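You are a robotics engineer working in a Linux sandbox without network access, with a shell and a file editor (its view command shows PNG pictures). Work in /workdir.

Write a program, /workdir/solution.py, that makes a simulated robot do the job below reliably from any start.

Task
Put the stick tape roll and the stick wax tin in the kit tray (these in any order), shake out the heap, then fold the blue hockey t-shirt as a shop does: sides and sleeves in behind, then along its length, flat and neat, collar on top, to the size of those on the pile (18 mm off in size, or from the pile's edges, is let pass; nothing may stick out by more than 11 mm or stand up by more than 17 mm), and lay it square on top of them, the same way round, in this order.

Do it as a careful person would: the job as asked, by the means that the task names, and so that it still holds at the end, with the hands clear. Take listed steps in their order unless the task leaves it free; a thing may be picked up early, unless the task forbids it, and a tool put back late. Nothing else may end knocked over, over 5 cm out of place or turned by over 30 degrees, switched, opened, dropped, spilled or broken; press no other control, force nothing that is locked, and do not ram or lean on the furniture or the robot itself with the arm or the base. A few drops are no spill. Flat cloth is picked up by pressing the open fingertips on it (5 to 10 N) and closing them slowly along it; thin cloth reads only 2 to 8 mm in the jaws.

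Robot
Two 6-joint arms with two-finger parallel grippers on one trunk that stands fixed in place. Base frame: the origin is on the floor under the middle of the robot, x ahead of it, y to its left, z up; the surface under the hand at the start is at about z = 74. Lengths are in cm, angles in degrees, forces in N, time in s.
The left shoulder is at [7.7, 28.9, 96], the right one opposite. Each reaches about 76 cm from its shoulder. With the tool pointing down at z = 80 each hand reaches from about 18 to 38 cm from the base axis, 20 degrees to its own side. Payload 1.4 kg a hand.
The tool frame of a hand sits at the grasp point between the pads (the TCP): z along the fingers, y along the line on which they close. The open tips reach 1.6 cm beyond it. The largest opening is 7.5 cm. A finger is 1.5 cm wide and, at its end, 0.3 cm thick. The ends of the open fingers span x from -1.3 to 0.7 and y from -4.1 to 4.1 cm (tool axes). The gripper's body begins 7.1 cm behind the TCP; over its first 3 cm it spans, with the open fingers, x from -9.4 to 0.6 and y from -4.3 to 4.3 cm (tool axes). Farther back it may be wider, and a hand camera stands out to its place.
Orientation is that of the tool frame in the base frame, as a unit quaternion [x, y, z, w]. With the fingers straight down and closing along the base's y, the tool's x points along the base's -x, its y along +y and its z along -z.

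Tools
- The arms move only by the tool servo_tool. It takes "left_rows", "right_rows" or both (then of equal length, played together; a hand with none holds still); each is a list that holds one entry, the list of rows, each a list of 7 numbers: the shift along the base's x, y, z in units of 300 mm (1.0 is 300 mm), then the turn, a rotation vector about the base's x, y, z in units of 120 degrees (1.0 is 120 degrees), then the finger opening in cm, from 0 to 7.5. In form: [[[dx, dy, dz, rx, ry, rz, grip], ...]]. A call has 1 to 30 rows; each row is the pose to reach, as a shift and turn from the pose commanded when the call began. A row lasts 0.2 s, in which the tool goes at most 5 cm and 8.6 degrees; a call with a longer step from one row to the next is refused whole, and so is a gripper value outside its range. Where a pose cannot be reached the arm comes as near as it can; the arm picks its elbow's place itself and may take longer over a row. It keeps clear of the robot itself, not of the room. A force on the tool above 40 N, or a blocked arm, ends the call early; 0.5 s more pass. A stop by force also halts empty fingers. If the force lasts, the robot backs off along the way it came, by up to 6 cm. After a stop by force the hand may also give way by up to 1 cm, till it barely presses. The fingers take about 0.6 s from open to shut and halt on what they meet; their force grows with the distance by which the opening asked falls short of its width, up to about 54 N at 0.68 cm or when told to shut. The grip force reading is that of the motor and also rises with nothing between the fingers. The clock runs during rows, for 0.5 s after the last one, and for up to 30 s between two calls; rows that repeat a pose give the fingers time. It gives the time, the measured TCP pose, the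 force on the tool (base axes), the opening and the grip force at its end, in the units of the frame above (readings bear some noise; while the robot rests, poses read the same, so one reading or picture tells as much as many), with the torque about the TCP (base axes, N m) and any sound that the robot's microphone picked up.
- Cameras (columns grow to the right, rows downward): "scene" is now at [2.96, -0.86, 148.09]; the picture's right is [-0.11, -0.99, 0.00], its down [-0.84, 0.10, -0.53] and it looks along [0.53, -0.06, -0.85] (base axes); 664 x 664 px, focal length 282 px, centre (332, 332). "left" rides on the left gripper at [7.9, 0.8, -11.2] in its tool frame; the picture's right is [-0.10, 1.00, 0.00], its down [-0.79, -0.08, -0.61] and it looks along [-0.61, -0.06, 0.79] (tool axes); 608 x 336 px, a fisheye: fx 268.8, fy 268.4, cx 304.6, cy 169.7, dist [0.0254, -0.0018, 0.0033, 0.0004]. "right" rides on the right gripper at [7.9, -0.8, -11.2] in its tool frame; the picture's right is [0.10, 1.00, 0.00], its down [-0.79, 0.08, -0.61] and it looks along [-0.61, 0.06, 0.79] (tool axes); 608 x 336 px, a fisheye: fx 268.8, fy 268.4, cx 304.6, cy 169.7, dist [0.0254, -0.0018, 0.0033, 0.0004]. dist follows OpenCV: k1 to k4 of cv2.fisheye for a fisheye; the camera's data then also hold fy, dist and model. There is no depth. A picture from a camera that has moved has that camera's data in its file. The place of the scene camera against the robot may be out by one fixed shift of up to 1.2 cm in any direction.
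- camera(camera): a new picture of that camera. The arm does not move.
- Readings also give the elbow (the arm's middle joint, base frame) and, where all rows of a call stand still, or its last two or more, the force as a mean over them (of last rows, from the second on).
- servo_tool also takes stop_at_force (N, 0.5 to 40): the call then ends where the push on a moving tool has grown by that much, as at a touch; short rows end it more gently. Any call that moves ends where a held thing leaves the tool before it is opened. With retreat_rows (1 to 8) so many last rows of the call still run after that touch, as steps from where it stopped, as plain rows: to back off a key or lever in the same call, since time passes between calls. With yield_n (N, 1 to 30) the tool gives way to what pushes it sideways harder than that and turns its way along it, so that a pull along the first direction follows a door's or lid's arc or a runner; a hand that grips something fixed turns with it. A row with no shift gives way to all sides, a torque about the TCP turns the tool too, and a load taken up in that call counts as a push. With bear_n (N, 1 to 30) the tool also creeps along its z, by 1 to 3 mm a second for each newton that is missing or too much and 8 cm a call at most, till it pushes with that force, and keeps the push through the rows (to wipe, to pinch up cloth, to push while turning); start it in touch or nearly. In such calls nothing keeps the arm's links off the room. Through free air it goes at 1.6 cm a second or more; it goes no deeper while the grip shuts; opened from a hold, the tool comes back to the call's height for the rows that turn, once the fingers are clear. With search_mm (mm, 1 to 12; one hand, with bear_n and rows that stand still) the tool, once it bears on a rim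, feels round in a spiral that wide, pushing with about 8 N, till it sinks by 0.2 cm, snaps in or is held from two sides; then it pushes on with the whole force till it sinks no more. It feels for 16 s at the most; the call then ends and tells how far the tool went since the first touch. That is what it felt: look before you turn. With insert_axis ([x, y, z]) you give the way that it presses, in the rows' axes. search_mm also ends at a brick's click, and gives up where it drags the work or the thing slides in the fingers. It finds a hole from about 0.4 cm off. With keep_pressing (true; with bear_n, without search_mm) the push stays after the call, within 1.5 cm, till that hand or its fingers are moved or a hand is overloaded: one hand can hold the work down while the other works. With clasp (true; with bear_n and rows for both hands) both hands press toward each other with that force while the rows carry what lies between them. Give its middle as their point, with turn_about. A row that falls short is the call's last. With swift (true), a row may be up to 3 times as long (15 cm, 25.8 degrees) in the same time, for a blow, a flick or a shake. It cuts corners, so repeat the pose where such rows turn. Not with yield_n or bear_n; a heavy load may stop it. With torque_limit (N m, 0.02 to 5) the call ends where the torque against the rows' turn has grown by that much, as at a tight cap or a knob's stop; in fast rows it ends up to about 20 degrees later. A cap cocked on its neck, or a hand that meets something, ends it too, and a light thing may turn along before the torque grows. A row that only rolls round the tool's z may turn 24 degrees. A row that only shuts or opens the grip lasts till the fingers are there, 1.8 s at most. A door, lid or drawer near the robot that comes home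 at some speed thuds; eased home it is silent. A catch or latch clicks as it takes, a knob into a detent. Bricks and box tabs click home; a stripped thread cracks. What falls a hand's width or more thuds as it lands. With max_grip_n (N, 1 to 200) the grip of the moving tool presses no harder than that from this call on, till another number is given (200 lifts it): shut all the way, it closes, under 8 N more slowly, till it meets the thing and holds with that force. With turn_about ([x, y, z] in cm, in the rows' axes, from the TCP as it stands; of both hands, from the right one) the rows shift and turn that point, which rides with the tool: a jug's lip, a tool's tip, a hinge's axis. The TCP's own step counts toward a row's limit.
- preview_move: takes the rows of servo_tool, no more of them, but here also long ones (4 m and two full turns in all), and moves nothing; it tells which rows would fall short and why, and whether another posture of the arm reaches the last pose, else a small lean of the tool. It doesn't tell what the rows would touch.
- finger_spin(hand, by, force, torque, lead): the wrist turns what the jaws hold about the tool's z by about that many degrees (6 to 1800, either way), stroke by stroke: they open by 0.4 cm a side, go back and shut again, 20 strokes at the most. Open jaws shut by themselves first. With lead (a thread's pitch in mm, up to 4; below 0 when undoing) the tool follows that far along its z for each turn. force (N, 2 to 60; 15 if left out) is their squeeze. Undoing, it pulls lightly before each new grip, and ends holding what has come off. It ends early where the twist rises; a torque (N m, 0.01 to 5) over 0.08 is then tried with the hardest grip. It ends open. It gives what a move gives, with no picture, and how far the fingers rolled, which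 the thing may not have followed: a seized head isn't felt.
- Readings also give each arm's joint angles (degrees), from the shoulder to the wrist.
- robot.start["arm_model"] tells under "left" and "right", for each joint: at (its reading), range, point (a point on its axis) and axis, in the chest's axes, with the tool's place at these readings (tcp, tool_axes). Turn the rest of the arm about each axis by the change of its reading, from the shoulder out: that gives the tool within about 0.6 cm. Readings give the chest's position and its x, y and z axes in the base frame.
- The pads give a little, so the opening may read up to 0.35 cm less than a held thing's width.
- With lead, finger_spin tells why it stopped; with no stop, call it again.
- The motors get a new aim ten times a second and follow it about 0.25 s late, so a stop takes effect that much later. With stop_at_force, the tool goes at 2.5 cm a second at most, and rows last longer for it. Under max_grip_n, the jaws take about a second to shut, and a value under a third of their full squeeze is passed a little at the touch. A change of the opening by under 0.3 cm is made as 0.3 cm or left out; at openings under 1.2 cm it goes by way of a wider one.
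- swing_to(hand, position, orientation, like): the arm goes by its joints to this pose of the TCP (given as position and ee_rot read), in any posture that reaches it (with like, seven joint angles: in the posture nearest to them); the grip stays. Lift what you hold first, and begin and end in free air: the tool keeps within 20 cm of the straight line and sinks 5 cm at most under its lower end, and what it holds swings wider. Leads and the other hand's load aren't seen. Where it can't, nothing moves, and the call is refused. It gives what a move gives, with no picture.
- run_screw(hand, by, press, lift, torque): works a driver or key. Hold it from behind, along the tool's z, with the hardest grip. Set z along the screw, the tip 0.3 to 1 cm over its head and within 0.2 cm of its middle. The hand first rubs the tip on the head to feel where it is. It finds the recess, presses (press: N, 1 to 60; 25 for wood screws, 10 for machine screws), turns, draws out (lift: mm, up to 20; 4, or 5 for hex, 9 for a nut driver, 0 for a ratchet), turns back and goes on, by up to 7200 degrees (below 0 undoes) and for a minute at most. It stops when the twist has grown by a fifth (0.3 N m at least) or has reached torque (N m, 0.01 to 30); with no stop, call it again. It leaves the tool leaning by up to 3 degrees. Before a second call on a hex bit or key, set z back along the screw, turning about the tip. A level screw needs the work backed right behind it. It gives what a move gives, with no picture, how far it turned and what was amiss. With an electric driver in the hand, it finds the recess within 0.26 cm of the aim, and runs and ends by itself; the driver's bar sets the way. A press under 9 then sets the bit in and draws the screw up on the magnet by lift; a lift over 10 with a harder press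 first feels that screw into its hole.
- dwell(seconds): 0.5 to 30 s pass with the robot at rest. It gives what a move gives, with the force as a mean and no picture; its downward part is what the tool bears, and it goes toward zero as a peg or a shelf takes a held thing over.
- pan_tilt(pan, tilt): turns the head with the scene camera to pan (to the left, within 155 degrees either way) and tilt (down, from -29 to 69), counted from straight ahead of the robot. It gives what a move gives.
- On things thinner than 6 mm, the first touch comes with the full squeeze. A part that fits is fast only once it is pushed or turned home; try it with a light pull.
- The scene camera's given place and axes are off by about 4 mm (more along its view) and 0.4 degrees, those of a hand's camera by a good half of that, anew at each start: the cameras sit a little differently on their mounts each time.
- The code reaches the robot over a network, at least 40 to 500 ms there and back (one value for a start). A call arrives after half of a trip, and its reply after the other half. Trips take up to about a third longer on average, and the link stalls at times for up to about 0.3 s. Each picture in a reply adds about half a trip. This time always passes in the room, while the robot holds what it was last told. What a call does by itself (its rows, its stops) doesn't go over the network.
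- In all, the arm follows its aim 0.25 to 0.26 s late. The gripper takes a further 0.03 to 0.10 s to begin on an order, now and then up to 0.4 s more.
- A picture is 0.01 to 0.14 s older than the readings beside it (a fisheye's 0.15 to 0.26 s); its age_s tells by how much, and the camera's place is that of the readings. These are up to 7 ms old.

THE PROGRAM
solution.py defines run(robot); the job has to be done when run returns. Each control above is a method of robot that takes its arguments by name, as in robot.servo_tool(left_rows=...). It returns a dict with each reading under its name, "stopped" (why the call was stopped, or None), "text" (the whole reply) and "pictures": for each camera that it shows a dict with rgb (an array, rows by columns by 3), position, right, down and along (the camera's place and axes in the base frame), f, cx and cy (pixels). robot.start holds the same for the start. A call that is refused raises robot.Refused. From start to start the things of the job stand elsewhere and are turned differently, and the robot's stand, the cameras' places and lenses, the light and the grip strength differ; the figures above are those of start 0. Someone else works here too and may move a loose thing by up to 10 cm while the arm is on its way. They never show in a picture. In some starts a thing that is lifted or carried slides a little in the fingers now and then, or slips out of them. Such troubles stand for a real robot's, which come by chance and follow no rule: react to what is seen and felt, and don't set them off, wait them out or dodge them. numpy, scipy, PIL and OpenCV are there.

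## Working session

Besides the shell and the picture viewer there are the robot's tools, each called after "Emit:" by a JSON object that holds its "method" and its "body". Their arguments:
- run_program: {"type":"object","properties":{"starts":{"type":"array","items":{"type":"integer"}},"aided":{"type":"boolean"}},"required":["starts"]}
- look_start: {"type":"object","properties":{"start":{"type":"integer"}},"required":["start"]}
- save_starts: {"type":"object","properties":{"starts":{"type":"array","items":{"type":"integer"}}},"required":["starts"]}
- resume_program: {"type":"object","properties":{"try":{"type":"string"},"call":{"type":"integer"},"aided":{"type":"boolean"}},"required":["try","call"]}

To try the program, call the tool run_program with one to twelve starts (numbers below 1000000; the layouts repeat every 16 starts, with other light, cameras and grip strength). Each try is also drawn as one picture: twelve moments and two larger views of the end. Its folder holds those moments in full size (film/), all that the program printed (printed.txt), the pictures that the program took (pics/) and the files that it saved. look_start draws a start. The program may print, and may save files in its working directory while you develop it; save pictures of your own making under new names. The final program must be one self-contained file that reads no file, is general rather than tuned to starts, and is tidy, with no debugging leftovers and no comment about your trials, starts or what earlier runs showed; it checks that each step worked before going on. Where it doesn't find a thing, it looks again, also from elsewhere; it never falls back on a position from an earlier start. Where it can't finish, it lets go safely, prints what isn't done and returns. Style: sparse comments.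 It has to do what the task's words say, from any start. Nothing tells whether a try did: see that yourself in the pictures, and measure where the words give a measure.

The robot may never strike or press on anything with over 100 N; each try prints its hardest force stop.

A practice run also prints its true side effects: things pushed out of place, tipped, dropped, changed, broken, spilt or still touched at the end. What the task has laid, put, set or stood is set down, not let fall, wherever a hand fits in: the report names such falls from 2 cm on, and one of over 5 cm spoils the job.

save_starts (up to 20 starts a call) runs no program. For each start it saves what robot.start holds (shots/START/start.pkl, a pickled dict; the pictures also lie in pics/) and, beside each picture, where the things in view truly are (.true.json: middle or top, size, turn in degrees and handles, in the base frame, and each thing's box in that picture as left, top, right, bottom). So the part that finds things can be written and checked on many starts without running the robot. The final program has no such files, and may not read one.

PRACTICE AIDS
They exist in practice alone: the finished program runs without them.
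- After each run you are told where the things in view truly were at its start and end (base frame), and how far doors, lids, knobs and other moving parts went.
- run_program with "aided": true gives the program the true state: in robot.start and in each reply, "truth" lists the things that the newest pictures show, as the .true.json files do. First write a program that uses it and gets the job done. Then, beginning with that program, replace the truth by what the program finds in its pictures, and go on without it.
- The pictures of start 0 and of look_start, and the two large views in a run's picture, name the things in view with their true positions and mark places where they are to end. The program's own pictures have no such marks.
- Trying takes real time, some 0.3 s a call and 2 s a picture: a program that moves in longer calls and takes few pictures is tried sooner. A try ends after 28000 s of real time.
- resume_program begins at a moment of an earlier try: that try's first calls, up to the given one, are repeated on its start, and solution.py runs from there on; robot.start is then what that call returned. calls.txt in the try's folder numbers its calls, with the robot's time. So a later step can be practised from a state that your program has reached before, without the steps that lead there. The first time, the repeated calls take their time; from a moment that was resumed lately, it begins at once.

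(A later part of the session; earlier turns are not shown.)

```bash
cd /workdir/dev; cat lib.py; cat dbg.py
```

```text
"""Stows the tape roll and the wax tin, opens out and folds the t-shirt, and lays it on the pile."""
import math
import numpy as np
import cv2
from scipy.optimize import least_squares
from scipy.spatial.transform import Rotation as Rot

SIDE = {'left': 1, 'right': -1}
OTHER = {'left': 'right', 'right': 'left'}
TABLE = 74.0
TIP = 1.6
UP = np.array([0.0, 0.0, 1.0])


class Trouble(Exception):
    """A step did not go as planned; the caller looks again."""


# ---------------------------------------------------------------- geometry

def norm(v):
    return np.linalg.norm(v, axis=-1)


def unit(v):
    v = np.asarray(v, float)
    return v / max(norm(v), 1e-9)


def rot(axis, deg):
    return Rot.from_rotvec(unit(axis) * math.radians(deg)).as_matrix()


def heading(v):
    return math.degrees(math.atan2(v[1], v[0]))


def dirv(deg):
    return np.stack([np.cos(np.radians(deg)), np.sin(np.radians(deg))], -1)


def wrap(a, period=360.0):
    return (a + period / 2) % period - period / 2


def beyond(value, limit):
    return np.maximum(value - limit, 0)


def xyz(p, z):
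    p = np.asarray(p, float)
    return np.concatenate([p[..., :2], np.broadcast_to(np.asarray(z, float), p.shape[:-1])[..., None]], -1)


def through(points, step=4.0, n=None):
    """Evenly spaced points along a polyline, without its first."""
    points = np.array(points, float)
    s = np.r_[0, np.cumsum(norm(np.diff(points, axis=0)))]
    n = n or max(1, math.ceil(s[-1] / step))
    return np.stack([np.interp(np.arange(1, n + 1) / n * s[-1], s, c) for c in points.T], 1)


def climb(score, start, spread, levels=5):
    q, step = np.array(start, float), np.array(spread, float)
    best = score(q)
    for _ in range(levels):
        for _ in range(12):
            before = best
            for move in np.concatenate([np.diag(step), -np.diag(step)]):
                value = score(q + move)
                if value > best:
                    q, best = q + move, value
            if best == before:
                break
        step /= 2
    return q, best


class Frame:
    """Axes on the table: a runs along the heading yaw, b to the left of it."""

    def __init__(self, origin, yaw):
        self.o, self.yaw, self.u, self.v = np.array(origin, float)[:2], yaw, dirv(yaw), dirv(yaw + 90)

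    def __call__(self, a, b, height=None):
        p = self.o + np.multiply.outer(a, self.u) + np.multiply.outer(b, self.v)
        return p if height is None else xyz(p, TABLE + height)

    def local(self, p):
        d = np.asarray(p)[..., :2] - self.o
        return np.stack([d @ self.u, d @ self.v], -1)


# ---------------------------------------------------------------- the arms' build

LIMITS = np.array([[-110, 110], [-88, 118], [2, 162], [-88, 88], [2, 178], [-118, 118]], float)
CAMERA = np.array([7.9, 0.0, -11.2])
GIRTH = np.array([6.0, 5.8, 4.6, 4.3, 4.5, 7.3, 4.0, 2.5, 2.0, 2.0, 9.2])


def base_of(hand):
    return np.array([6.0, 30.0 * SIDE[hand]])


def radial(hand, p):
    return heading(np.asarray(p)[:2] - base_of(hand))


def stretch_to(hand, p):
    return norm(np.asarray(p)[..., :2] - base_of(hand))


def tool(yaw, pitch=0.0):
    """Fingers down, facing yaw and closing across it; pitch leans the tips forward."""
    return rot(UP, yaw) @ rot([0, 1, 0], -pitch) @ np.diag([-1.0, 1.0, -1.0])


def yaw_of(R):
    """The heading that the tool would face if it were stood upright."""
    upright = rot(np.cross(R[:, 2], -UP), math.degrees(math.acos(np.clip(-R[2, 2], -1, 1)))) @ R
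    return heading(-upright[:2, 0])


def ik(hand, p, R):
    """Joint angles, and by how much the arm could stretch farther."""
    wrist = np.asarray(p, float) - 4.4 * R[:, 0] - 16.7 * R[:, 2]
    turn = radial(hand, wrist)
    u, n = xyz(dirv(turn), 0), xyz(dirv(turn + 90), 0)
    side = float(np.clip(R[:, 2] @ n, -1, 1))
    d = unit(R[:, 2] - side * n)
    pitch = (math.degrees(math.atan2(d @ u, d[2])) + 60) % 360 - 60
    fore = wrist - 7.35 * d - xyz(base_of(hand), 96)
    r, h = fore @ u - 2.0, fore[2]
    bend = math.acos(np.clip((r * r + h * h - 26.4 ** 2 - 25.22 ** 2) / (2 * 26.4 * 25.22), -1, 1))
    shoulder = math.degrees(math.atan2(r, h) - math.atan2(25.22 * math.sin(bend), 26.4 + 25.22 * math.cos(bend)))
    elbow = math.degrees(bend) + 13.76
    x0 = np.cross(n, d)
    roll = math.degrees(math.atan2(np.cross(x0, R[:, 0]) @ R[:, 2], x0 @ R[:, 0]))
    q = np.array([turn, shoulder, elbow, pitch - shoulder - elbow, 90 + math.degrees(math.asin(side)), roll])
    return q, 51.62 - math.hypot(r, h)


def chain(hand, q):
    """Shoulder, elbow, the two wrist joints, the TCP and the tool's axes."""
    u, n = xyz(dirv(q[0]), 0), xyz(dirv(q[0] + 90), 0)
    upper, fore, d = (math.sin(a) * u + math.cos(a) * UP for a in np.radians([q[1], q[1] + q[2] - 13.76, q[1:4].sum()]))
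    joints = np.cumsum([xyz(base_of(hand), 96) + 2 * u, 26.4 * upper, 25.22 * fore, 7.35 * d], 0)
    z = math.sin(math.radians(q[4])) * d - math.cos(math.radians(q[4])) * n
    x = rot(z, q[5]) @ np.cross(n, d)
    return joints, joints[3] + 16.7 * z + 4.4 * x, np.stack([x, np.cross(z, x), z], 1)


def skeleton(hand, p, R):
    """Centres of the balls, of radius GIRTH, that stand for the arm."""
    q = ik(hand, p, R)[0]
    shoulder, elbow, wrist, roll = chain(hand, q)[0]
    bracket = wrist - 24.5 * rot(xyz(dirv(q[0] + 90), 0), q[1] + q[2]) @ UP
    gripper = p + np.array([[-4.4, 0, -10], [-2.2, 0, -4.5], [0, 0, 0], CAMERA]) @ R.T
    return np.array([shoulder, elbow, (bracket + wrist) / 2, (bracket + 3 * wrist) / 4, wrist, roll, *gripper, bracket])


def gap_between(left, right):
    a, b = skeleton('left', *left[:2]), skeleton('right', *right[:2])
    return float((norm(a[:, None] - b) - GIRTH[:, None] - GIRTH).min())


def margin(hand, p, R):
    """Room left to the joints' ends and to the trunk, in degrees (a centimetre counts as four)."""
    q, slack = ik(hand, p, R)
    wrist, camera = np.abs(p + np.array([[-4.4, 0, -16.7], CAMERA]) @ R.T)
    trunk = min(norm(np.maximum(point - box, 0)) - radius for point, box, radius in
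                ((wrist, (16.5, 41, 99), 7.5), (camera, (9, 36, 100), 2.5), (camera, (16.5, 14, 86), 3.5)))
    return min(4 * slack, 4 * trunk, float(np.minimum(q - LIMITS[:, 0], LIMITS[:, 1] - q).min()))


def tip_pose(hand, tip, R, need=4.0):
    """The tool with its fingertips at tip, leaned for reach or off the trunk by as little as it takes."""
    axis, best = xyz(dirv(radial(hand, tip) - 90), 0), (-1e9, None)
    for off_trunk in range(0, 41, 5) if tip[0] < 34 else (0,):
        for lean in range(0, 96, 2) if stretch_to(hand, tip) > 33 else sorted(range(-40, 70, 2), key=abs):
            R2 = rot([0, 1, 0], off_trunk) @ rot(axis, lean) @ R
            pose = (tip - TIP * R2[:, 2], R2)
            room = margin(hand, *pose)
            if room >= need:
                return pose
            best = max(best, (room, pose), key=lambda b: b[0])
    return best[1]


def facing_within(hand, p, yaw):
    return tool(radial(hand, p) + np.clip(wrap(yaw - radial(hand, p)), -105, 105))


def leaned(hand, p, R, need=3.0):
    return tip_pose(hand, p + TIP * R[:, 2], R, need)[1]


def turn_between(Ra, Rb):
    return Rot.from_matrix(Rb @ Ra.T).as_rotvec()


def blend(a, b, t):
    return (a[0] + (b[0] - a[0]) * t, Rot.from_rotvec(turn_between(a[1], b[1]) * t).as_matrix() @ a[1],
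            a[2] + (b[2] - a[2]) * t)


def steps_needed(a, b, step=4.8, turn=8.3):
    return max(1, math.ceil(norm(b[0] - a[0]) / step), math.ceil(np.degrees(norm(turn_between(a[1], b[1]))) / turn))


def giving_way(hand, p, R, angle):
    """The pose leaned about the fingertips, with the wrist toward the hand's own side."""
    return tip_pose(hand, p + TIP * R[:, 2], rot([1, 0, 0], -SIDE[hand] * angle) @ R, 1.0) if angle > 0 else (p, R)


def kept_apart(rows):
    """Leans both tools wherever the arms would meet."""
    def leaning(i, angle):
        return {h: (*giving_way(h, *rows[h][i][:2], angle), rows[h][i][2]) for h in SIDE}

    n = len(rows['left'])
    need = np.array([next((a for a in range(0, 36, 4) if gap_between(**leaning(i, a)) > 2.2), 36) for i in range(n)])
    need = (need - 5 * np.abs(np.arange(n)[:, None] - np.arange(n))).max(1)
    fixed = [leaning(i, need[i]) for i in range(n)]
    return {h: [f[h] for f in fixed] for h in SIDE}


# ---------------------------------------------------------------- moving

class Arms:
    """Keeps the commanded poses. A row is (TCP, tool axes, opening) in the base frame."""

    def __init__(self, robot):
        self.robot, self.last = robot, robot.start
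        self.cmd = {h: self.pose(h) for h in SIDE}
        self.grip = {h: min(7.5, round(self.width(h), 1)) for h in SIDE}
        self.unsure = {h: True for h in SIDE}
        self.offset = {h: np.zeros(2) for h in SIDE}
        self.floor = {h: 0.3 for h in SIDE}
        self.white = {}
        self.edge, self.end = BOX[0], BOX[3]
        self.tray = self.tray_home = self.pile = self.packet = None

    def pose(self, hand):
        return np.array(self.last[hand + '_position'], float), Rot.from_quat(self.last[hand + '_ee_rot']).as_matrix()

    def pos(self, hand):
        return self.pose(hand)[0]

    def width(self, hand):
        return self.last[hand + '_width']

    def now(self, hand):
        return (*self.cmd[hand], self.grip[hand])

    def tip(self, hand):
        return self.cmd[hand][0] + TIP * self.cmd[hand][1][:, 2]

    def felt_tip(self, hand):
        p, R = self.pose(hand)
        return p + TIP * R[:, 2]

    def play(self, rows, **options):
        """Plays rows (hand -> list) and tells whether they ran to their end."""
        n = max(len(r) for r in rows.values())
        rows = {h: [self.now(h)] + r + r[-1:] * (n - len(r)) for h, r in rows.items()}
        k = 3 if options.get('swift') else 1
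        fine = {h: [] for h in rows}
        for i in range(n):
            m = max(steps_needed(r[i], r[i + 1], 4.8 * k, 8.3 * k) for r in rows.values())
            for h, r in rows.items():
                fine[h] += [blend(r[i], r[i + 1], (j + 1) / m) for j in range(m)]
        total = len(fine[h])
        for i in range(0, total, 30):
            args = {h + '_rows': [[[*((p - self.cmd[h][0]) / 30).tolist(),
                                    *(np.degrees(turn_between(self.cmd[h][1], R)) / 120).tolist(),
                                    float(np.clip(g, 0, 7.5))] for p, R, g in r[i:i + 30]]] for h, r in fine.items()}
            self.last = self.robot.servo_tool(**args, **options)
            cut = bool(self.last['stopped']) or any('out of reach' in key for key in self.last)
            if cut: log('   !', self.last['stopped'], [(k, self.last[k]) for k in self.last if 'out of reach' in k])  # DEV
            for h, r in fine.items():
                p, R, self.grip[h] = r[i:i + 30][-1]
                self.cmd[h] = (np.array(p, float), R)
                if cut:
                    self.cmd[h], self.unsure[h] = self.pose(h), True
                elif 'bear_n' in options:
                    self.cmd[h], self.unsure[h] = (self.pos(h), R), True
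                elif self.unsure[h] and i + 30 >= total and p[2] > TABLE + 6:
                    self.cmd[h], self.unsure[h] = self.pose(h), False
            if cut:
                return False
        return True

    def line(self, hand, p=None, R=None, grip=None, n=1, step=4.5, start=None):
        a = start or self.now(hand)
        b = (a[0] if p is None else np.asarray(p, float), a[1] if R is None else R, a[2] if grip is None else grip)
        n = max(n, steps_needed(a, b, step))
        return [(*blend(a, b, (i + 1) / n)[:2], b[2]) for i in range(n)]

    def move(self, hand, p=None, R=None, grip=None, n=1, **options):
        return self.play({hand: self.line(hand, p, R, grip, n)}, **options)

    def swing(self, hand, start, p, R, grip):
        """Rows that go round the arm's base, by way of its joint angles."""
        qa, qb = ik(hand, *start[:2])[0], ik(hand, p, R)[0]
        ea, eb = start[0] - chain(hand, qa)[1], p - chain(hand, qb)[1]
        way = []
        for t in np.arange(1, 60) / 60:
            _, at, axes = chain(hand, qa + (qb - qa) * t)
            at = at + ea * (1 - t) + eb * t
            way.append((xyz(at, max(at[2], min(start[0][2], p[2]))), axes, grip))
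        way.append((p, R, grip))
        rows = [start]
        for a, b in zip(way, way[1:]):
            if steps_needed(rows[-1], b) > 1:
                rows.append(a)
        return [(at, leaned(hand, at, axes, 1.0), grip) for at, axes, _ in rows[1:]] + way[-1:]

    def route(self, hand, p, R, grip=None, clear=TABLE + 11):
        """Up, across at a safe height, and down to the pose."""
        rows = [self.now(hand)]
        p0, R0, grip0 = rows[0]
        if p0[2] < clear - 1:
            rows += self.line(hand, xyz(p0, clear), leaned(hand, xyz(p0, clear), R0))
        over = xyz(p, max(p[2], clear))
        rows += self.swing(hand, rows[-1], over, leaned(hand, over, R) if p[2] < clear else R, grip0 if grip is None else grip)
        if p[2] < clear:
            rows += self.line(hand, p, R, start=rows[-1], step=3.5)
        return rows[1:]

    def together(self, ways):
        """Plays the hands' rows, holding one back for as long as it takes to keep the arms apart."""
        def delayed(rows):
            late = {h: [self.now(h)] * max(rows * SIDE[h], 0) + ways[h] for h in SIDE}
            n = max(map(len, late.values()))
            return {h: way + way[-1:] * (n - len(way)) for h, way in late.items()}

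        def worth(rows):
            return min(3.0, *map(gap_between, *delayed(rows).values())) - 0.01 * abs(rows)

        return self.play(delayed(max(range(-20, 21, 4), key=worth)) if len(ways) == 2 else ways)

    def travel(self, goals, clear=TABLE + 11):
        if not self.together({h: self.route(h, *goal, clear=clear) for h, goal in goals.items()}):
            raise Trouble('an arm did not get there')

    def aside(self, hand, angle=50):
        return xyz(base_of(hand) + 29 * dirv(angle * SIDE[hand]), 94), tool(angle * SIDE[hand])

    def park(self, *hands, angle=50):
        away = [h for h in hands or SIDE if norm(self.cmd[h][0] - self.aside(h, angle)[0]) > 3]
        if away:
            self.together({h: self.route(h, *self.aside(h, angle)) for h in away})

    def trace(self, hand, tips, R=None):
        """Rows that take the fingertips through tips while the tool turns evenly to R."""
        R0 = self.cmd[hand][1]
        R = tool(yaw_of(R0)) if R is None else R
        here, there = radial(hand, self.cmd[hand][0]), radial(hand, tips[-1])
        yaws = [here + wrap(yaw_of(R0) - here), there + wrap(yaw_of(R) - there)]
        leans = [turn_between(tool(yaw), axes) for yaw, axes in zip(yaws, (R0, R))]
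        rows = []
        for t, tip in zip(np.arange(1, len(tips) + 1) / len(tips), tips):
            lean = Rot.from_rotvec(leans[0] * (1 - t) + leans[1] * t).as_matrix()
            rows.append((*tip_pose(hand, np.asarray(tip, float), lean @ tool(yaws[0] * (1 - t) + yaws[1] * t)), self.grip[hand]))
        return rows

    def glide(self, paths, step=3.5, **options):
        """paths: hand -> (way points of the fingertips, tool axes at the end or None for upright)."""
        ways = {h: [self.tip(h), *points] for h, (points, _) in paths.items()}
        n = max(len(through(way, step)) for way in ways.values())
        rows = {h: self.trace(h, through(ways[h], n=n), R) for h, (_, R) in paths.items()}
        return self.play(kept_apart(rows) if len(rows) == 2 else rows, **options)

    def picture(self, camera):
        reply = self.robot.camera(camera=camera)
        self.truth, self.pic = reply.get('truth'), (camera, reply['pictures'][camera])  # DEV
        return reply['pictures'][camera]

    def scene(self):
        view = View(self.picture('scene'), arms={h: self.pose(h) for h in SIDE}, white=self.white.get('scene'))
        self.white['scene'] = view.white
        return view

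    def close_up(self, hand):
        view = View(self.picture(hand), fingers=(*self.pose(hand), self.width(hand)), white=self.white.get(hand))
        self.white[hand] = view.white
        return view


import os, time, traceback
LOG = open('log.txt', 'a') if __name__ != 'lib' else None
T0 = time.time()
START = int(os.getcwd().split('start')[-1].split('_')[0]) if 'start' in os.getcwd() else 0


def log(*a):
    with np.printoptions(precision=1, suppress=True, linewidth=200):
        print(*[round(x, 2) if isinstance(x, float) else x for x in a], file=LOG, flush=True)


def state(A, hand, tag=''):
    r = A.last
    log(f"{tag:8s} t={r['clock']:.1f} real={time.time() - T0:.0f}", hand, 'tip', A.felt_tip(hand), 'cmd', A.tip(hand), 'F', r[hand + '_ft_force'], 'w', r[hand + '_width'], 'gf', r[hand + '_grasp_force'], r['stopped'] or '')


def keep(A, tag):
    import json
    from PIL import Image
    if not hasattr(A, 'pic'): return
    os.makedirs('tags', exist_ok=True)
    name = f"tags/{int(A.last['clock']):04d}_{tag}_{A.pic[0]}"
    Image.fromarray(A.pic[1]['rgb']).save(name + '.png')
    json.dump({k: (v.tolist() if isinstance(v, np.ndarray) else v) for k, v in A.pic[1].items() if k != 'rgb'}, open(name + '.json', 'w'), default=str)


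def side_view(A, centre, bearings, distance, height, tag):
    if not OPT.get('sides'): return
    for b in bearings:
        R = tool(b, 45); p = xyz(centre - distance * dirv(b), TABLE + height) - TIP * R[:, 2]
        if margin('right', p, R) > 3 and margin('right', p + 6 * UP, R) > 1 and (p + R @ CAMERA)[0] > 18:
            A.travel({'right': (p, R, 7.5)}, clear=TABLE + 13); A.last = A.robot.dwell(seconds=0.5); A.picture('right'); keep(A, tag)
            return True


def press_test(A, F):
    if not OPT.get('press'): return
    for a, b in OPT['press']:
        p = F(a, b); R = stance(A, 'right', p, F.yaw, 90)[1]
        if R is None: continue
        A.travel({'right': (xyz(p + A.offset['right'], TABLE + 9.5) - TIP * R[:, 2], R, 7.0)}, clear=TABLE + 12)
        A.move('right', A.cmd['right'][0] - 4.0 * UP, n=4, stop_at_force=10)
        A.play({'right': [A.now('right')] * 4}, bear_n=5); state(A, 'right', 'press')
        A.move('right', A.cmd['right'][0] + 7.0 * UP, n=3)
        facts(A, 'pressed', True)


def facts(A, tag='', shoot=False):
    if shoot:
        A.picture('scene')
    keep(A, tag)
    sh = [t for t in getattr(A, 'truth', None) or [] if 'blue' in t['name']]
    if sh:
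        pts = np.array(sh[0]['own_corners'] + [sh[0]['neck']])
        log('  PTS', tag, f"t={A.last['clock']:.0f}", ' '.join('%s(%.1f,%.1f,%.1f)' % (n, *p) for n, p in zip('hR hL sL sR nk'.split(), pts)), 'top', sh[0]['top_z'])


import pickle
RUN = int(os.getcwd().split('/')[-1][:3]) if os.getcwd().split('/')[-1][:3].isdigit() else 0


class TimeUp(Exception):
    pass


class Counted:
    def __init__(self, robot, n=0):
        self.r, self.n, self.start, self.Refused = robot, n, robot.start, robot.Refused
        self.limit = OPT.get('real', 1e9)

    def __getattr__(self, name):
        def call(**k):
            if time.time() - T0 > self.limit and name == 'camera' and k['camera'] == 'scene':
                raise TimeUp()
            self.n += 1
            return getattr(self.r, name)(**k)
        return call


def mark(A, name, *args):
    d = {k: v for k, v in A.__dict__.items() if k not in ('robot', 'last', 'pic')}
    flat = lambda v: ('F', v.o, v.yaw) if hasattr(v, 'yaw') else v
    if d.get('packet'): d['packet'] = None
    pickle.dump(({k: flat(v) for k, v in d.items()}, [flat(v) for v in args]), open(f'mark_{A.robot.n}.pkl', 'wb'))
    log('MARK', name, A.robot.n)
    return args[0] if args else None


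def restore(robot, run, n):
    A = Arms(Counted(robot, n))
    d, args = pickle.load(open(f'/workdir/runs/{run}/mark_{n}.pkl', 'rb'))
    full = lambda v: Frame(*v[1:]) if isinstance(v, tuple) and isinstance(v[0], str) else v
    A.__dict__.update({k: full(v) for k, v in d.items()})
    return (A, *map(full, args))


COUNT = {}


def stop_here(A, step):
    COUNT[step.__name__] = COUNT.get(step.__name__, 0) + 1
    return A.last['clock'] > OPT.get('clock', 1e9) or step.__name__ == OPT.get('until') or COUNT.get('shake_out', 0) > OPT.get('shakes', 99) or COUNT.get('laid', 0) >= OPT.get('lays', 99)
```

```bash
cd /workdir/dev; cat vis.py
```

```text
# ---------------------------------------------------------------- seeing

RES = 0.25
BOX = (8.0, 100.0, -110.0, 60.0)
GRID = np.stack(np.broadcast_arrays(np.arange(BOX[1], BOX[0], -RES)[:, None], np.arange(BOX[3], BOX[2], -RES)[None, :]), -1)
RING = dirv(np.arange(0, 360, 15))
FINGER = ((1.7, (-1.4, 0.6), (-0.25, 0.5)), (-4.5, (-5.5, 0.7), (-0.3, 2.2)), (-7.1, (-7.0, 0.7), (-0.3, 2.2)))


def to_cell(p):
    p = np.asarray(p, float)
    return np.stack([(BOX[3] - p[..., 1]) / RES, (BOX[1] - p[..., 0]) / RES], -1)


def to_base(c):
    c = np.asarray(c, float)
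    return np.stack([BOX[1] - c[..., 1] * RES, BOX[3] - c[..., 0] * RES], -1)


def sample(img, uv, border=0):
    uv = np.asarray(uv, np.float32)
    flat = uv.reshape(-1, uv.shape[-2], 2)
    out = cv2.remap(img.astype(np.float32), flat[..., 0].copy(), flat[..., 1].copy(), cv2.INTER_LINEAR, borderValue=border)
    return out.reshape(uv.shape[:-1] + img.shape[2:])


def disc(r):
    return cv2.getStructuringElement(cv2.MORPH_ELLIPSE, (2 * r + 1, 2 * r + 1))


def grown(mask, r):
    return (cv2.dilate if r > 0 else cv2.erode)(mask.astype(np.uint8), disc(abs(r))) > 0


def closed(mask, r):
    return grown(grown(mask, r), -r)


def opened(mask, r):
    return grown(grown(mask, -r), r)


def blobs(mask):
    n, labels, stats, _ = cv2.connectedComponentsWithStats(mask.astype(np.uint8))
    return [labels == i for i in sorted(range(1, n), key=lambda i: -stats[i, 4])[:12]]


def contours(mask):
    return cv2.findContours(mask.astype(np.uint8), cv2.RETR_EXTERNAL, cv2.CHAIN_APPROX_NONE)[0]


def filled(mask):
    return cv2.drawContours(np.zeros(mask.shape, np.uint8), contours(mask), -1, 1, -1) > 0


def area(mask):
    return float(mask.sum()) * RES ** 2


def outside_by(mask):
    """Distance of each cell from the mask's outline in cm, below 0 within it."""
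    far = [cv2.distanceTransform(m.astype(np.uint8), cv2.DIST_L2, 5) for m in (~mask, mask)]
    return (far[0] - far[1] + mask - 0.5) * RES


class View:
    """A picture, its colours taken relative to the table's and sorted into the things of the job."""

    def __init__(self, pic, arms=None, fingers=None, white=None):
        self.pic = pic
        img = cv2.GaussianBlur(pic['rgb'].astype(np.float32), (0, 0), 0.7)
        hidden = self.behind_fingers(*fingers) if fingers else self.behind_arms(arms or {})
        top = sample(img * ~hidden[..., None], self.pixel(xyz(GRID[60:280:4, ::4], TABLE))).reshape(-1, 3)
        pale = top[(top.min(1) > 0.62 * top.max(1)) & (top.max(1) > 70)]
        if len(pale) > 60:
            white = np.median(pale[pale.sum(1) >= np.percentile(pale.sum(1), 40)], axis=0)
        self.white = np.full(3, 180.0) if white is None else white
        self.colour = img / self.white.astype(np.float32)
        r, g, b = np.moveaxis(self.colour, -1, 0)
        hi, lo = self.colour.max(-1), self.colour.min(-1)
        self.masks = {
            'blue': (b > 1.5 * r + 0.02) & (b > 1.27 * g),
            'teal': (g > 1.08 * r + 0.06) & (b < 1.2 * g) & (b > 0.7 * g) & ~hidden,
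            'yellow': (b < 0.55 * g) & (g > 0.62 * r) & (r > 0.45),
            'red': (r > 1.7 * g + 0.03) & (r > 1.7 * b),
            'dark': (hi < 0.45) & (b < 1.35 * r + 0.02) & (r < 1.7 * g + 0.03) & ~hidden,
            'pale': (lo > 0.55) & (lo > 0.78 * hi) & ~hidden,
            'seen': ~hidden}
        if fingers:
            self.masks['seen'] &= ~grown(opened(self.masks['dark'], 6), 4)

    def pixel(self, P):
        pic = self.pic
        x, y, z = ((np.asarray(P, float) - pic['position']) @ pic[axis] for axis in ('right', 'down', 'along'))
        scale = 1 / np.maximum(z, 1.0)
        if pic.get('model') == 'fisheye':
            r = np.maximum(np.hypot(x, y), 1e-9)
            t = np.arctan2(r, z)
            scale = t * (1 + sum(k * t ** (2 * i + 2) for i, k in enumerate(pic['dist']))) / r
        return np.stack([pic['cx'] + pic['f'] * x * scale, pic['cy'] + pic.get('fy', pic['f']) * y * scale], -1) - 0.5

    def covered(self, corners):
        out = np.zeros(self.pic['rgb'].shape[:2], np.uint8)
        return cv2.fillConvexPoly(out, cv2.convexHull(np.round(self.pixel(corners)).astype(np.int32)), 1) > 0

    def behind_arms(self, arms):
        out = np.zeros(self.pic['rgb'].shape[:2], bool)
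        for hand, pose in arms.items():
            balls = []
            for centre, r in zip(skeleton(hand, *pose), np.minimum(GIRTH, 5.0) + 1.0):
                across = unit(np.cross(centre - self.pic['position'], self.pic['down']))
                balls.append(centre + r * RING @ [across, unit(np.cross(centre - self.pic['position'], across))])
            for i, j in ((0, 1), (1, 4), (10, 4), (4, 5), (5, 6), (6, 8), (6, 9)):
                out |= self.covered(np.concatenate([balls[i], balls[j]]))
        return out

    def behind_fingers(self, p, R, opening):
        body = [(x, y, z) for x, z in ((-9.4, -6.8), (0.8, -6.8), (0.8, -12.0)) for y in np.linspace(-5, 5, 7)]
        out = self.covered(p + np.array(body) @ R.T)
        for s in (-1, 1):
            finger = [(x, s * (opening / 2 + t), z) for z, xs, ts in FINGER for x in xs for t in ts]
            out |= self.covered(p + np.array(finger) @ R.T)
        v, u = np.indices(out.shape)
        return out | (np.hypot(u - self.pic['cx'], v - self.pic['cy']) > 1.08 * self.pic['f'])

    def plan(self, name, z=TABLE):
        """A mask seen from above, for things at the height z."""
        return sample(self.masks[name], self.pixel(xyz(GRID, z))) > 0.5

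    def cloth(self, height=0.6):
        parts = blobs(opened(self.plan('blue', TABLE + height), 1))
        if not parts or area(parts[0]) < 30:
            raise Trouble('the blue t-shirt is not in view')
        return filled(parts[0])

    def fit_solid(self, inside, shape, start, spread, outside=None):
        """Moves a convex solid, shape(parameters) -> corners, till its silhouette covers the inside pixels best."""
        gain = inside.astype(np.float32) - (self.masks['pale'] & ~inside if outside is None else outside)

        def silhouette(q):
            return cv2.convexHull(self.pixel(shape(q)).astype(np.float32))[:, 0]

        def score(q):
            hull = silhouette(q)
            lo = np.clip(np.floor(hull.min(0)).astype(int) - 1, 0, gain.shape[::-1])
            hi = np.clip(np.ceil(hull.max(0)).astype(int) + 2, 0, gain.shape[::-1])
            if min(hi - lo) < 2:
                return -1e9
            m = np.zeros((hi - lo)[::-1] * 3, np.uint8)
            cv2.fillConvexPoly(m, np.round(((hull - lo) * 3 + 1) * 16).astype(np.int32), 255, shift=4)
            m = cv2.resize(m, None, fx=1 / 3, fy=1 / 3, interpolation=cv2.INTER_AREA)
            return float((m * gain[lo[1]:hi[1], lo[0]:hi[0]]).sum()) / 255

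        q, best = climb(score, start, spread)
        return q, best / max(cv2.contourArea(silhouette(q)), 1.0)


ROUND = {'tape roll': ('dark', 5.7), 'wax tin': ('teal', 5.0)}
ROUND_TOP = TABLE + 2.5
TRAY = (18.0, 13.0)
PILE = (23.4, 20.4)
PILE_TOP = 4.1


def box_corners(F, size, heights):
    return np.array([F(a * size[0] / 2, b * size[1] / 2, h) for a in (-1, 1) for b in (-1, 1) for h in heights])


def distance_to_box(F, size, p):
    d = np.abs(F.local(p)) - np.array(size) / 2
    return norm(np.maximum(d, 0)) + np.minimum(d.max(-1), 0)


def find_round(view, name, where):
    colour, size = ROUND[name]
    heights = (ROUND_TOP - 0.8 if colour == 'teal' else TABLE, ROUND_TOP)
    mask = view.plan(colour, ROUND_TOP - 0.6) & where

    def solid(q, extra=0.0):
        return np.concatenate([xyz(q + RING * (size / 2 + extra), z) for z in heights])

    found = []
    for m in blobs(opened(filled(closed(mask, 4)), 2)):
        if 0.3 < area(m) / (math.pi * size ** 2 / 4) < 4:
            inside = filled(closed(view.masks[colour] & view.covered(solid(GRID[m].mean(0), 3.0)), 3))
            q, cover = view.fit_solid(inside, solid, GRID[m].mean(0), (0.5, 0.5))
            around = inside[view.covered(solid(q, 2.0)) & ~view.covered(solid(q, 0.8))]
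            found.append((cover - around.sum() / max(len(around), 1), tuple(q)))
    if found and max(found)[0] > 0.45:
        return np.array(max(found)[1])
    return find_rim(view, where, size / 2) if colour == 'teal' else None


def find_rim(view, where, radius):
    """A tin that lies on its lid shows only an arc of the lid's colour."""
    for part in blobs(view.plan('teal', TABLE + 0.5) & where)[:1]:
        arc = GRID[part]
        start = arc.mean(0) + 0.85 * radius * unit(arc.mean(0) - view.pic['position'][:2])
        q, score = climb(lambda q: -np.abs(norm(arc - q) - radius).mean() - 0.03 * norm(q - start) ** 2, start, (0.5, 0.5))
        if score > -0.45 and area(part) > 0.8:
            return q


def find_tray(view, where, near=None):
    mask = view.plan('yellow', TABLE + 2) & where
    if near is not None:
        mask &= norm(GRID - near.o) < 24
    parts = [m for m in blobs(mask) if area(m) > 4]
    if sum(map(area, parts)) < 50:
        return None
    c = np.concatenate([GRID[m] for m in parts if norm(GRID[m].mean(0) - GRID[parts[0]].mean(0)) < 16]).mean(0)
    starts = [(*c, a) for a in range(0, 180, 30)] if near is None else [(*near.o, near.yaw), (*c, near.yaw)]
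    fits = [view.fit_solid(view.masks['yellow'], lambda q: box_corners(Frame(q, q[2]), TRAY, (0, 3.5)), s, (1.5, 1.5, 8))
            for s in starts]
    q = max(fits, key=lambda f: f[1])[0]
    return Frame(q, q[2])


def find_pile(view):
    """The middle of the top t-shirt, heading toward its collar: the print is widest at that end."""
    parts = blobs(opened(view.plan('red', TABLE + PILE_TOP), 2))
    if not parts or area(filled(parts[0])) < 300:
        return None
    top = filled(parts[0])
    corners = cv2.boxPoints(cv2.minAreaRect(GRID[top].astype(np.float32)))
    axes = [Frame(GRID[top].mean(0), heading(corners[1] - corners[0]) + k) for k in (0, 90, 180, 270)]
    motif = GRID[grown(top, -6) & ~view.plan('red', TABLE + PILE_TOP)]
    if len(motif) < 50:
        return None

    def widening(F):
        a, b = F.local(motif).T
        return np.corrcoef(a, np.abs(b - b.mean()))[0, 1] + a.mean() / 5

    F = max(axes, key=widening)
    inside = filled(view.masks['red'] & view.covered(box_corners(F, (30, 30), (0, PILE_TOP))))
    q, _ = view.fit_solid(inside, lambda q: box_corners(Frame(q, q[2]), PILE, (PILE_TOP - 1.5, PILE_TOP - 0.4)),
                          (*F.o, F.yaw), (0.6, 0.6, 3))
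    return Frame(q, wrap(q[2]))


def find_table(view):
    """x just within the table's front edge, and y of its left end."""
    top, x, y = view.plan('pale') | view.plan('blue'), GRID[:, 0, 0], GRID[0, :, 1]
    edge = x[np.argmax((top[:, np.abs(y + 7) < 20].mean(1) < 0.3) & (x < 40))] + 1.0
    return float(edge), float(y[np.argmax(top[(x > edge + 2) & (x < 80)].mean(0) > 0.4)])


HALF_SHIRT = np.array([(0, 18.25), (29.3, 18.2), (28, 21.8), (38.6, 27.4), (45.2, 14.8), (49.7, 5.7)])
SHIRT = np.concatenate([HALF_SHIRT, [(48.4, 0)], HALF_SHIRT[::-1] * [1, -1]])
MIDDLE = 24.8


def drawn(polygon):
    cells = np.round(to_cell(polygon) * 16).astype(np.int32)
    return cv2.fillPoly(np.zeros(GRID.shape[:2], np.uint8), [cells], 1, shift=4) > 0


def outline_fit(mask, rim, starts, seen=True, stay=0.0):
    """Lays the points rim, given in a frame, on the mask's outline. Returns that frame and their mean distance."""
    field, middle = np.where(seen, outside_by(mask), 0.4), rim.mean(0)
    starts = [np.array([*F(*middle), F.yaw]) for F in starts]

    def misfit(q):
        return np.abs(sample(field, to_cell(Frame(q, q[2])(*(rim - middle).T)), 9)).mean()

    first = min(starts, key=misfit)
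    q, _ = climb(lambda q: -misfit(q) - stay * norm((q - first) * [1, 1, 0.2]) ** 2, first, (1, 1, 4))
    return Frame(Frame(q, q[2])(*-middle), q[2]), float(misfit(q))


def fit_shirt(mask, folded=0, near=None, seen=True):
    """The frame at the middle of the hem, heading toward the collar, and the misfit.

    folded names the side that is turned in: 1 for the left, -1 for the right."""
    rim, centre = through([*SHIRT, SHIRT[0]], 1.0), GRID[mask].mean(0)
    yaws = range(-180, 180, 10) if near is None else near + np.arange(-20, 21, 5)
    return outline_fit(mask, rim[folded * rim[:, 1] < 7], [Frame(Frame(centre, a)(-MIDDLE, 4 * folded), a) for a in yaws], seen)


def fit_part(mask, F, near):
    """The t-shirt's frame as the stretch of its outline round the point near has it."""
    rim = through([*SHIRT, SHIRT[0]], 0.7)
    return outline_fit(mask, rim[norm(rim - near) < 10], [F], stay=0.01)[0]


def fit_yoke(mask, guess, s, seen=True):
    """The t-shirt's frame as the outline from one shoulder to the far cuff on the side s has it, and the misfit."""
    rim = through([*SHIRT, SHIRT[0]], 0.7)
    rim = rim[(rim[:, 0] > 34) & (s * rim[:, 1] > -15)]
    starts = [Frame(Frame(guess(44 + a, b), guess.yaw + turn)(-44, 0), guess.yaw + turn)
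              for a in range(-6, 7, 2) for b in range(-6, 7, 2) for turn in range(-18, 19, 6)]
    return outline_fit(mask, rim, starts, seen)


def fit_body(mask, guess, seen):
    """The t-shirt's frame as its outline has it without the sleeves."""
    rim = through([*SHIRT, SHIRT[0]], 1.0)
    return outline_fit(mask, rim[(rim[:, 0] < 24) | (rim[:, 0] > 47)], [guess], seen)


def sleeve_end(mask, F, s):
    """The point of the sleeve on the side s that is farthest out, and by how much it clears the body."""
    a, b = F.local(GRID[mask]).T
    out = np.argsort(np.where((a > 27) & (a < 45), s * b + 0.15 * a, -99))[-6:]
    return GRID[mask][out].mean(0), float(np.mean(s * b[out]) - np.max(s * b[np.abs(a - 18) < 4], initial=0))


def collar_rise(mask, F):
    """How far the collar stands out beyond the shoulders: next to nothing if the yoke is tucked under."""
    a, b = F.local(GRID[mask]).T
    return float(np.mean([np.max(a[np.abs(b - 6 * s) < 2.5], initial=0) - np.max(a[np.abs(b - 14 * s) < 0.5], initial=0) for s in (1, -1)]))


def corners_of(mask):
    """Where the outline juts out, the sharpest first."""
    rim = max(contours(mask), key=len)[:, 0]
    share = cv2.GaussianBlur(mask.astype(np.float32), (0, 0), 1.8 / RES)[rim[:, 1], rim[:, 0]]
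    rim, found = to_base(rim), []
    for i in np.argsort(share):
        if share[i] < 0.44 and share[i] <= share[norm(rim - rim[i]) < 2].min() and all(norm(rim[i] - p) > 3 for p in found):
            found.append(rim[i])
    return found


def inward_at(mask, p):
    return unit(GRID[mask & (norm(GRID - p) < 5)].mean(0) - p)


def print_area(view, mask, height=0.6):
    return area(grown(mask, -3) & ~view.plan('blue', TABLE + height) & view.plan('seen', TABLE + height))


def oblong(points, yaw):
    """The frame at the middle of the near end, the length, and the two sides' offsets at nine stations."""
    for _ in range(3):
        F = Frame(points.mean(0), yaw)
        a, b = F.local(points).T
        lo, hi = np.percentile(a, [1, 99])
        stations = lo + (hi - lo) * np.linspace(0.1, 0.9, 9)
        sides = np.array([np.percentile(b[np.argsort(np.abs(a - t))[:300]], [0, 100]) for t in stations])
        slope, mid = np.polyfit(stations, sides.mean(1), 1)
        yaw += math.degrees(math.atan(slope))
    lanes = mid + np.linspace(-0.4, 0.4, 9) * np.median(np.diff(sides))
    lo, hi = np.median([np.percentile(a[np.argsort(np.abs(b - t))[:400]], [0, 100]) for t in lanes], 0)
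    return Frame(F(lo, mid), yaw), hi - lo, sides - mid


def cloth_ends(view, starts, way, height, far):
    """How far the cloth goes from each start along the direction way; nan where its outline is not in view."""
    out = np.arange(-4, far, 0.1)
    uv = view.pixel(xyz(starts[:, None] + out[:, None] * way, TABLE + height))
    blue, seen = (sample(view.masks[name], uv) > 0.5 for name in ('blue', 'seen'))
    ends = len(out) - np.argmax(blue[:, ::-1], 1)
    return np.array([out[i] if 5 < i < len(out) - 6 and row[i - 3:i + 6].all() else np.nan for i, row in zip(ends, seen)])


def middling(values, least=2):
    values = values[~np.isnan(values)]
    return float(np.median(values)) if len(values) >= least else None


def fit_packet(view, guess, size, ground):
    """The middle of the folded t-shirt, which lies over the heights ground(points)."""
    rim = through(np.array([(1, 1), (1, -1), (-1, -1), (-1, 1), (1, 1)]) * np.array(size) / 2, 3.0)

    def solid(q):
        points = Frame(q, q[2])(*rim.T)
        return np.concatenate([xyz(points, TABLE + ground(points) + h) for h in (0.7, 2.4)])

    blue = (opened(view.masks['blue'], 1) & grown(view.covered(solid((*guess.o, guess.yaw))), 20)).astype(np.uint8)
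    if not blue.any():
        return guess, 0.0
    hull = cv2.fillConvexPoly(blue, cv2.convexHull(cv2.findNonZero(blue)), 1) > 0
    inside = hull & ~view.masks['red'] | filled(view.masks['blue'])
    outside = ~inside & (view.masks['seen'] | view.masks['red'])
    q, cover = max((view.fit_solid(inside, solid, (*guess.o, guess.yaw + d), (1.5, 1.5, 5), outside) for d in (-12, 0, 12)),
                   key=lambda f: f[1])
    return Frame(q, q[2]), cover


def shift_of_outline(view, mask, at, guess, height):
    """How far the hand's camera sees the cloth's outline near at from where the mask has it, and the misfit."""
    blue = view.plan('blue', TABLE + height)
    rim = GRID[blue & ~grown(blue, -1) & grown(view.plan('seen', TABLE + height), -2) & grown(opened(~blue, 3), 2)]
    rim = rim[norm(rim - at - guess) < 13]
    if len(rim) < 20:
        return guess, 9.0
    field, weight = outside_by(mask), np.exp(-norm(rim - at - guess) ** 2 / 60)

    def misfit(q):
        moved = Frame(at, q[2])(*((rim - at - q[:2]) * (1 + q[3])).T)
        return float(np.minimum(np.abs(sample(field, to_cell(moved), 9) + RES / 2), 1.5) @ weight / weight.sum())

    def score(q):
        return -misfit(q) - 0.01 * norm(q[:2] - guess) ** 2 - 0.003 * q[2] ** 2 - 10 * q[3] ** 2

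    q, _ = max((climb(score, (*(guess + d), 0, 0), (0.5, 0.5, 2, 0.03), 4) for d in (0, *RING[::4] * 1.6)), key=lambda f: f[1])
    return q[:2], misfit(q)


def find_seam(view, F, s, height):
    """How far along the top of the shoulder on the side s, toward the neck, its dark seam is from where F has it."""
    edge = Frame(F(45.2, s * 14.8), F.yaw + 180 + s * 27)
    along, depth = np.arange(-6.0, 6.0, 0.06), np.arange(1.0, 4.6, 0.2)[:, None]
    found = [(0.07, None)]
    for slant in np.arange(0, 0.6, 0.06):
        uv = view.pixel(edge(depth + 0 * along, s * (along - slant * depth - 0.03 * depth ** 2), height))
        shade = np.where(sample(view.masks['blue'] & view.masks['seen'], uv) > 0.9, np.log(sample(view.colour[..., 2], uv) + 0.01), np.nan)
        dip = np.median(np.nan_to_num(np.minimum(shade[:, :-14], shade[:, 14:]) - shade[:, 7:-7]), 0)
        found.append((dip.max(), along[7 + dip.argmax()]))
    return max(found, key=lambda f: f[0])[1]


CORNERS = SHIRT[[0, 3, -4, -1]]


def fit_halves(mask, seen, left, right):
    """Explains the outline of the t-shirt that lies doubled along the line between two hands.

    Returns the misfit, the two held points of the t-shirt, and for each of its corners the place and how far it lies clear."""
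    line, rim, field = Frame(left, heading(right - left)), through([*SHIRT, SHIRT[0]], 1.5), outside_by(mask)
    span = norm(right - left)
    outline = to_base(max(contours(mask), key=len)[::6, 0])
    outline = outline[(line.local(outline)[:, 1] > 5) & (sample(grown(seen, -4), to_cell(outline)) > 0.5)]

    def laid(points, held, slack):
        t, h = Frame(held[0], heading(held[1] - held[0])).local(points).T
        length = norm(held[1] - held[0])
        return line(t + (span - length) / 2 + slack[2], np.maximum(np.abs(h) - np.where(h > 0, *slack[:2]), 0)), h

    def misfit(held, slack):
        points = laid(rim, held, slack)[0]
        stray = np.clip(sample(field, to_cell(points)), 0, 6) * (sample(seen, to_cell(points)) > 0.5)
        return float(2 * stray.mean() + np.minimum(norm(outline[:, None] - points).min(1), 6).mean())

    def refined(held, slack):
        def cost(q):
            return (misfit(q[:4].reshape(2, 2), q[4:]) + 0.02 * norm(q[:4] - held.ravel()) ** 2
                    + 0.01 * norm(q[4:] - [5, 5, 0]) ** 2)

        q, score = climb(lambda q: -cost(q), [*held.ravel(), *slack], [1] * 7, 2)
        return -score, q[:4].reshape(2, 2), q[4:]

    if len(outline) < 12:
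        return 9.0, None, []
    pairs = [np.array([p, q]) for p in rim[rim[:, 1] >= 0] for q in rim if 0 < norm(p - q) - span < 7]
    tried = sorted(((held, (lost, lost, 0)) for held in pairs for lost in (3.5, 7)), key=lambda o: misfit(*o))
    cost, held, slack = min((refined(*o) for o in tried[:12]), key=lambda f: f[0], default=(9.0, None, None))
    if held is None:
        return cost, None, []
    points, sides = laid(rim, held, slack)
    corners = []
    for p, h in zip(*laid(CORNERS, held, slack)):
        other = filled(drawn(points[sides * h < 0])) if (sides * h < 0).sum() > 2 else np.zeros_like(mask)
        corners.append((p, min(float(sample(outside_by(other), to_cell(p[None]))[0]), line.local(p)[1] - 3)))
    return cost, held, corners
```

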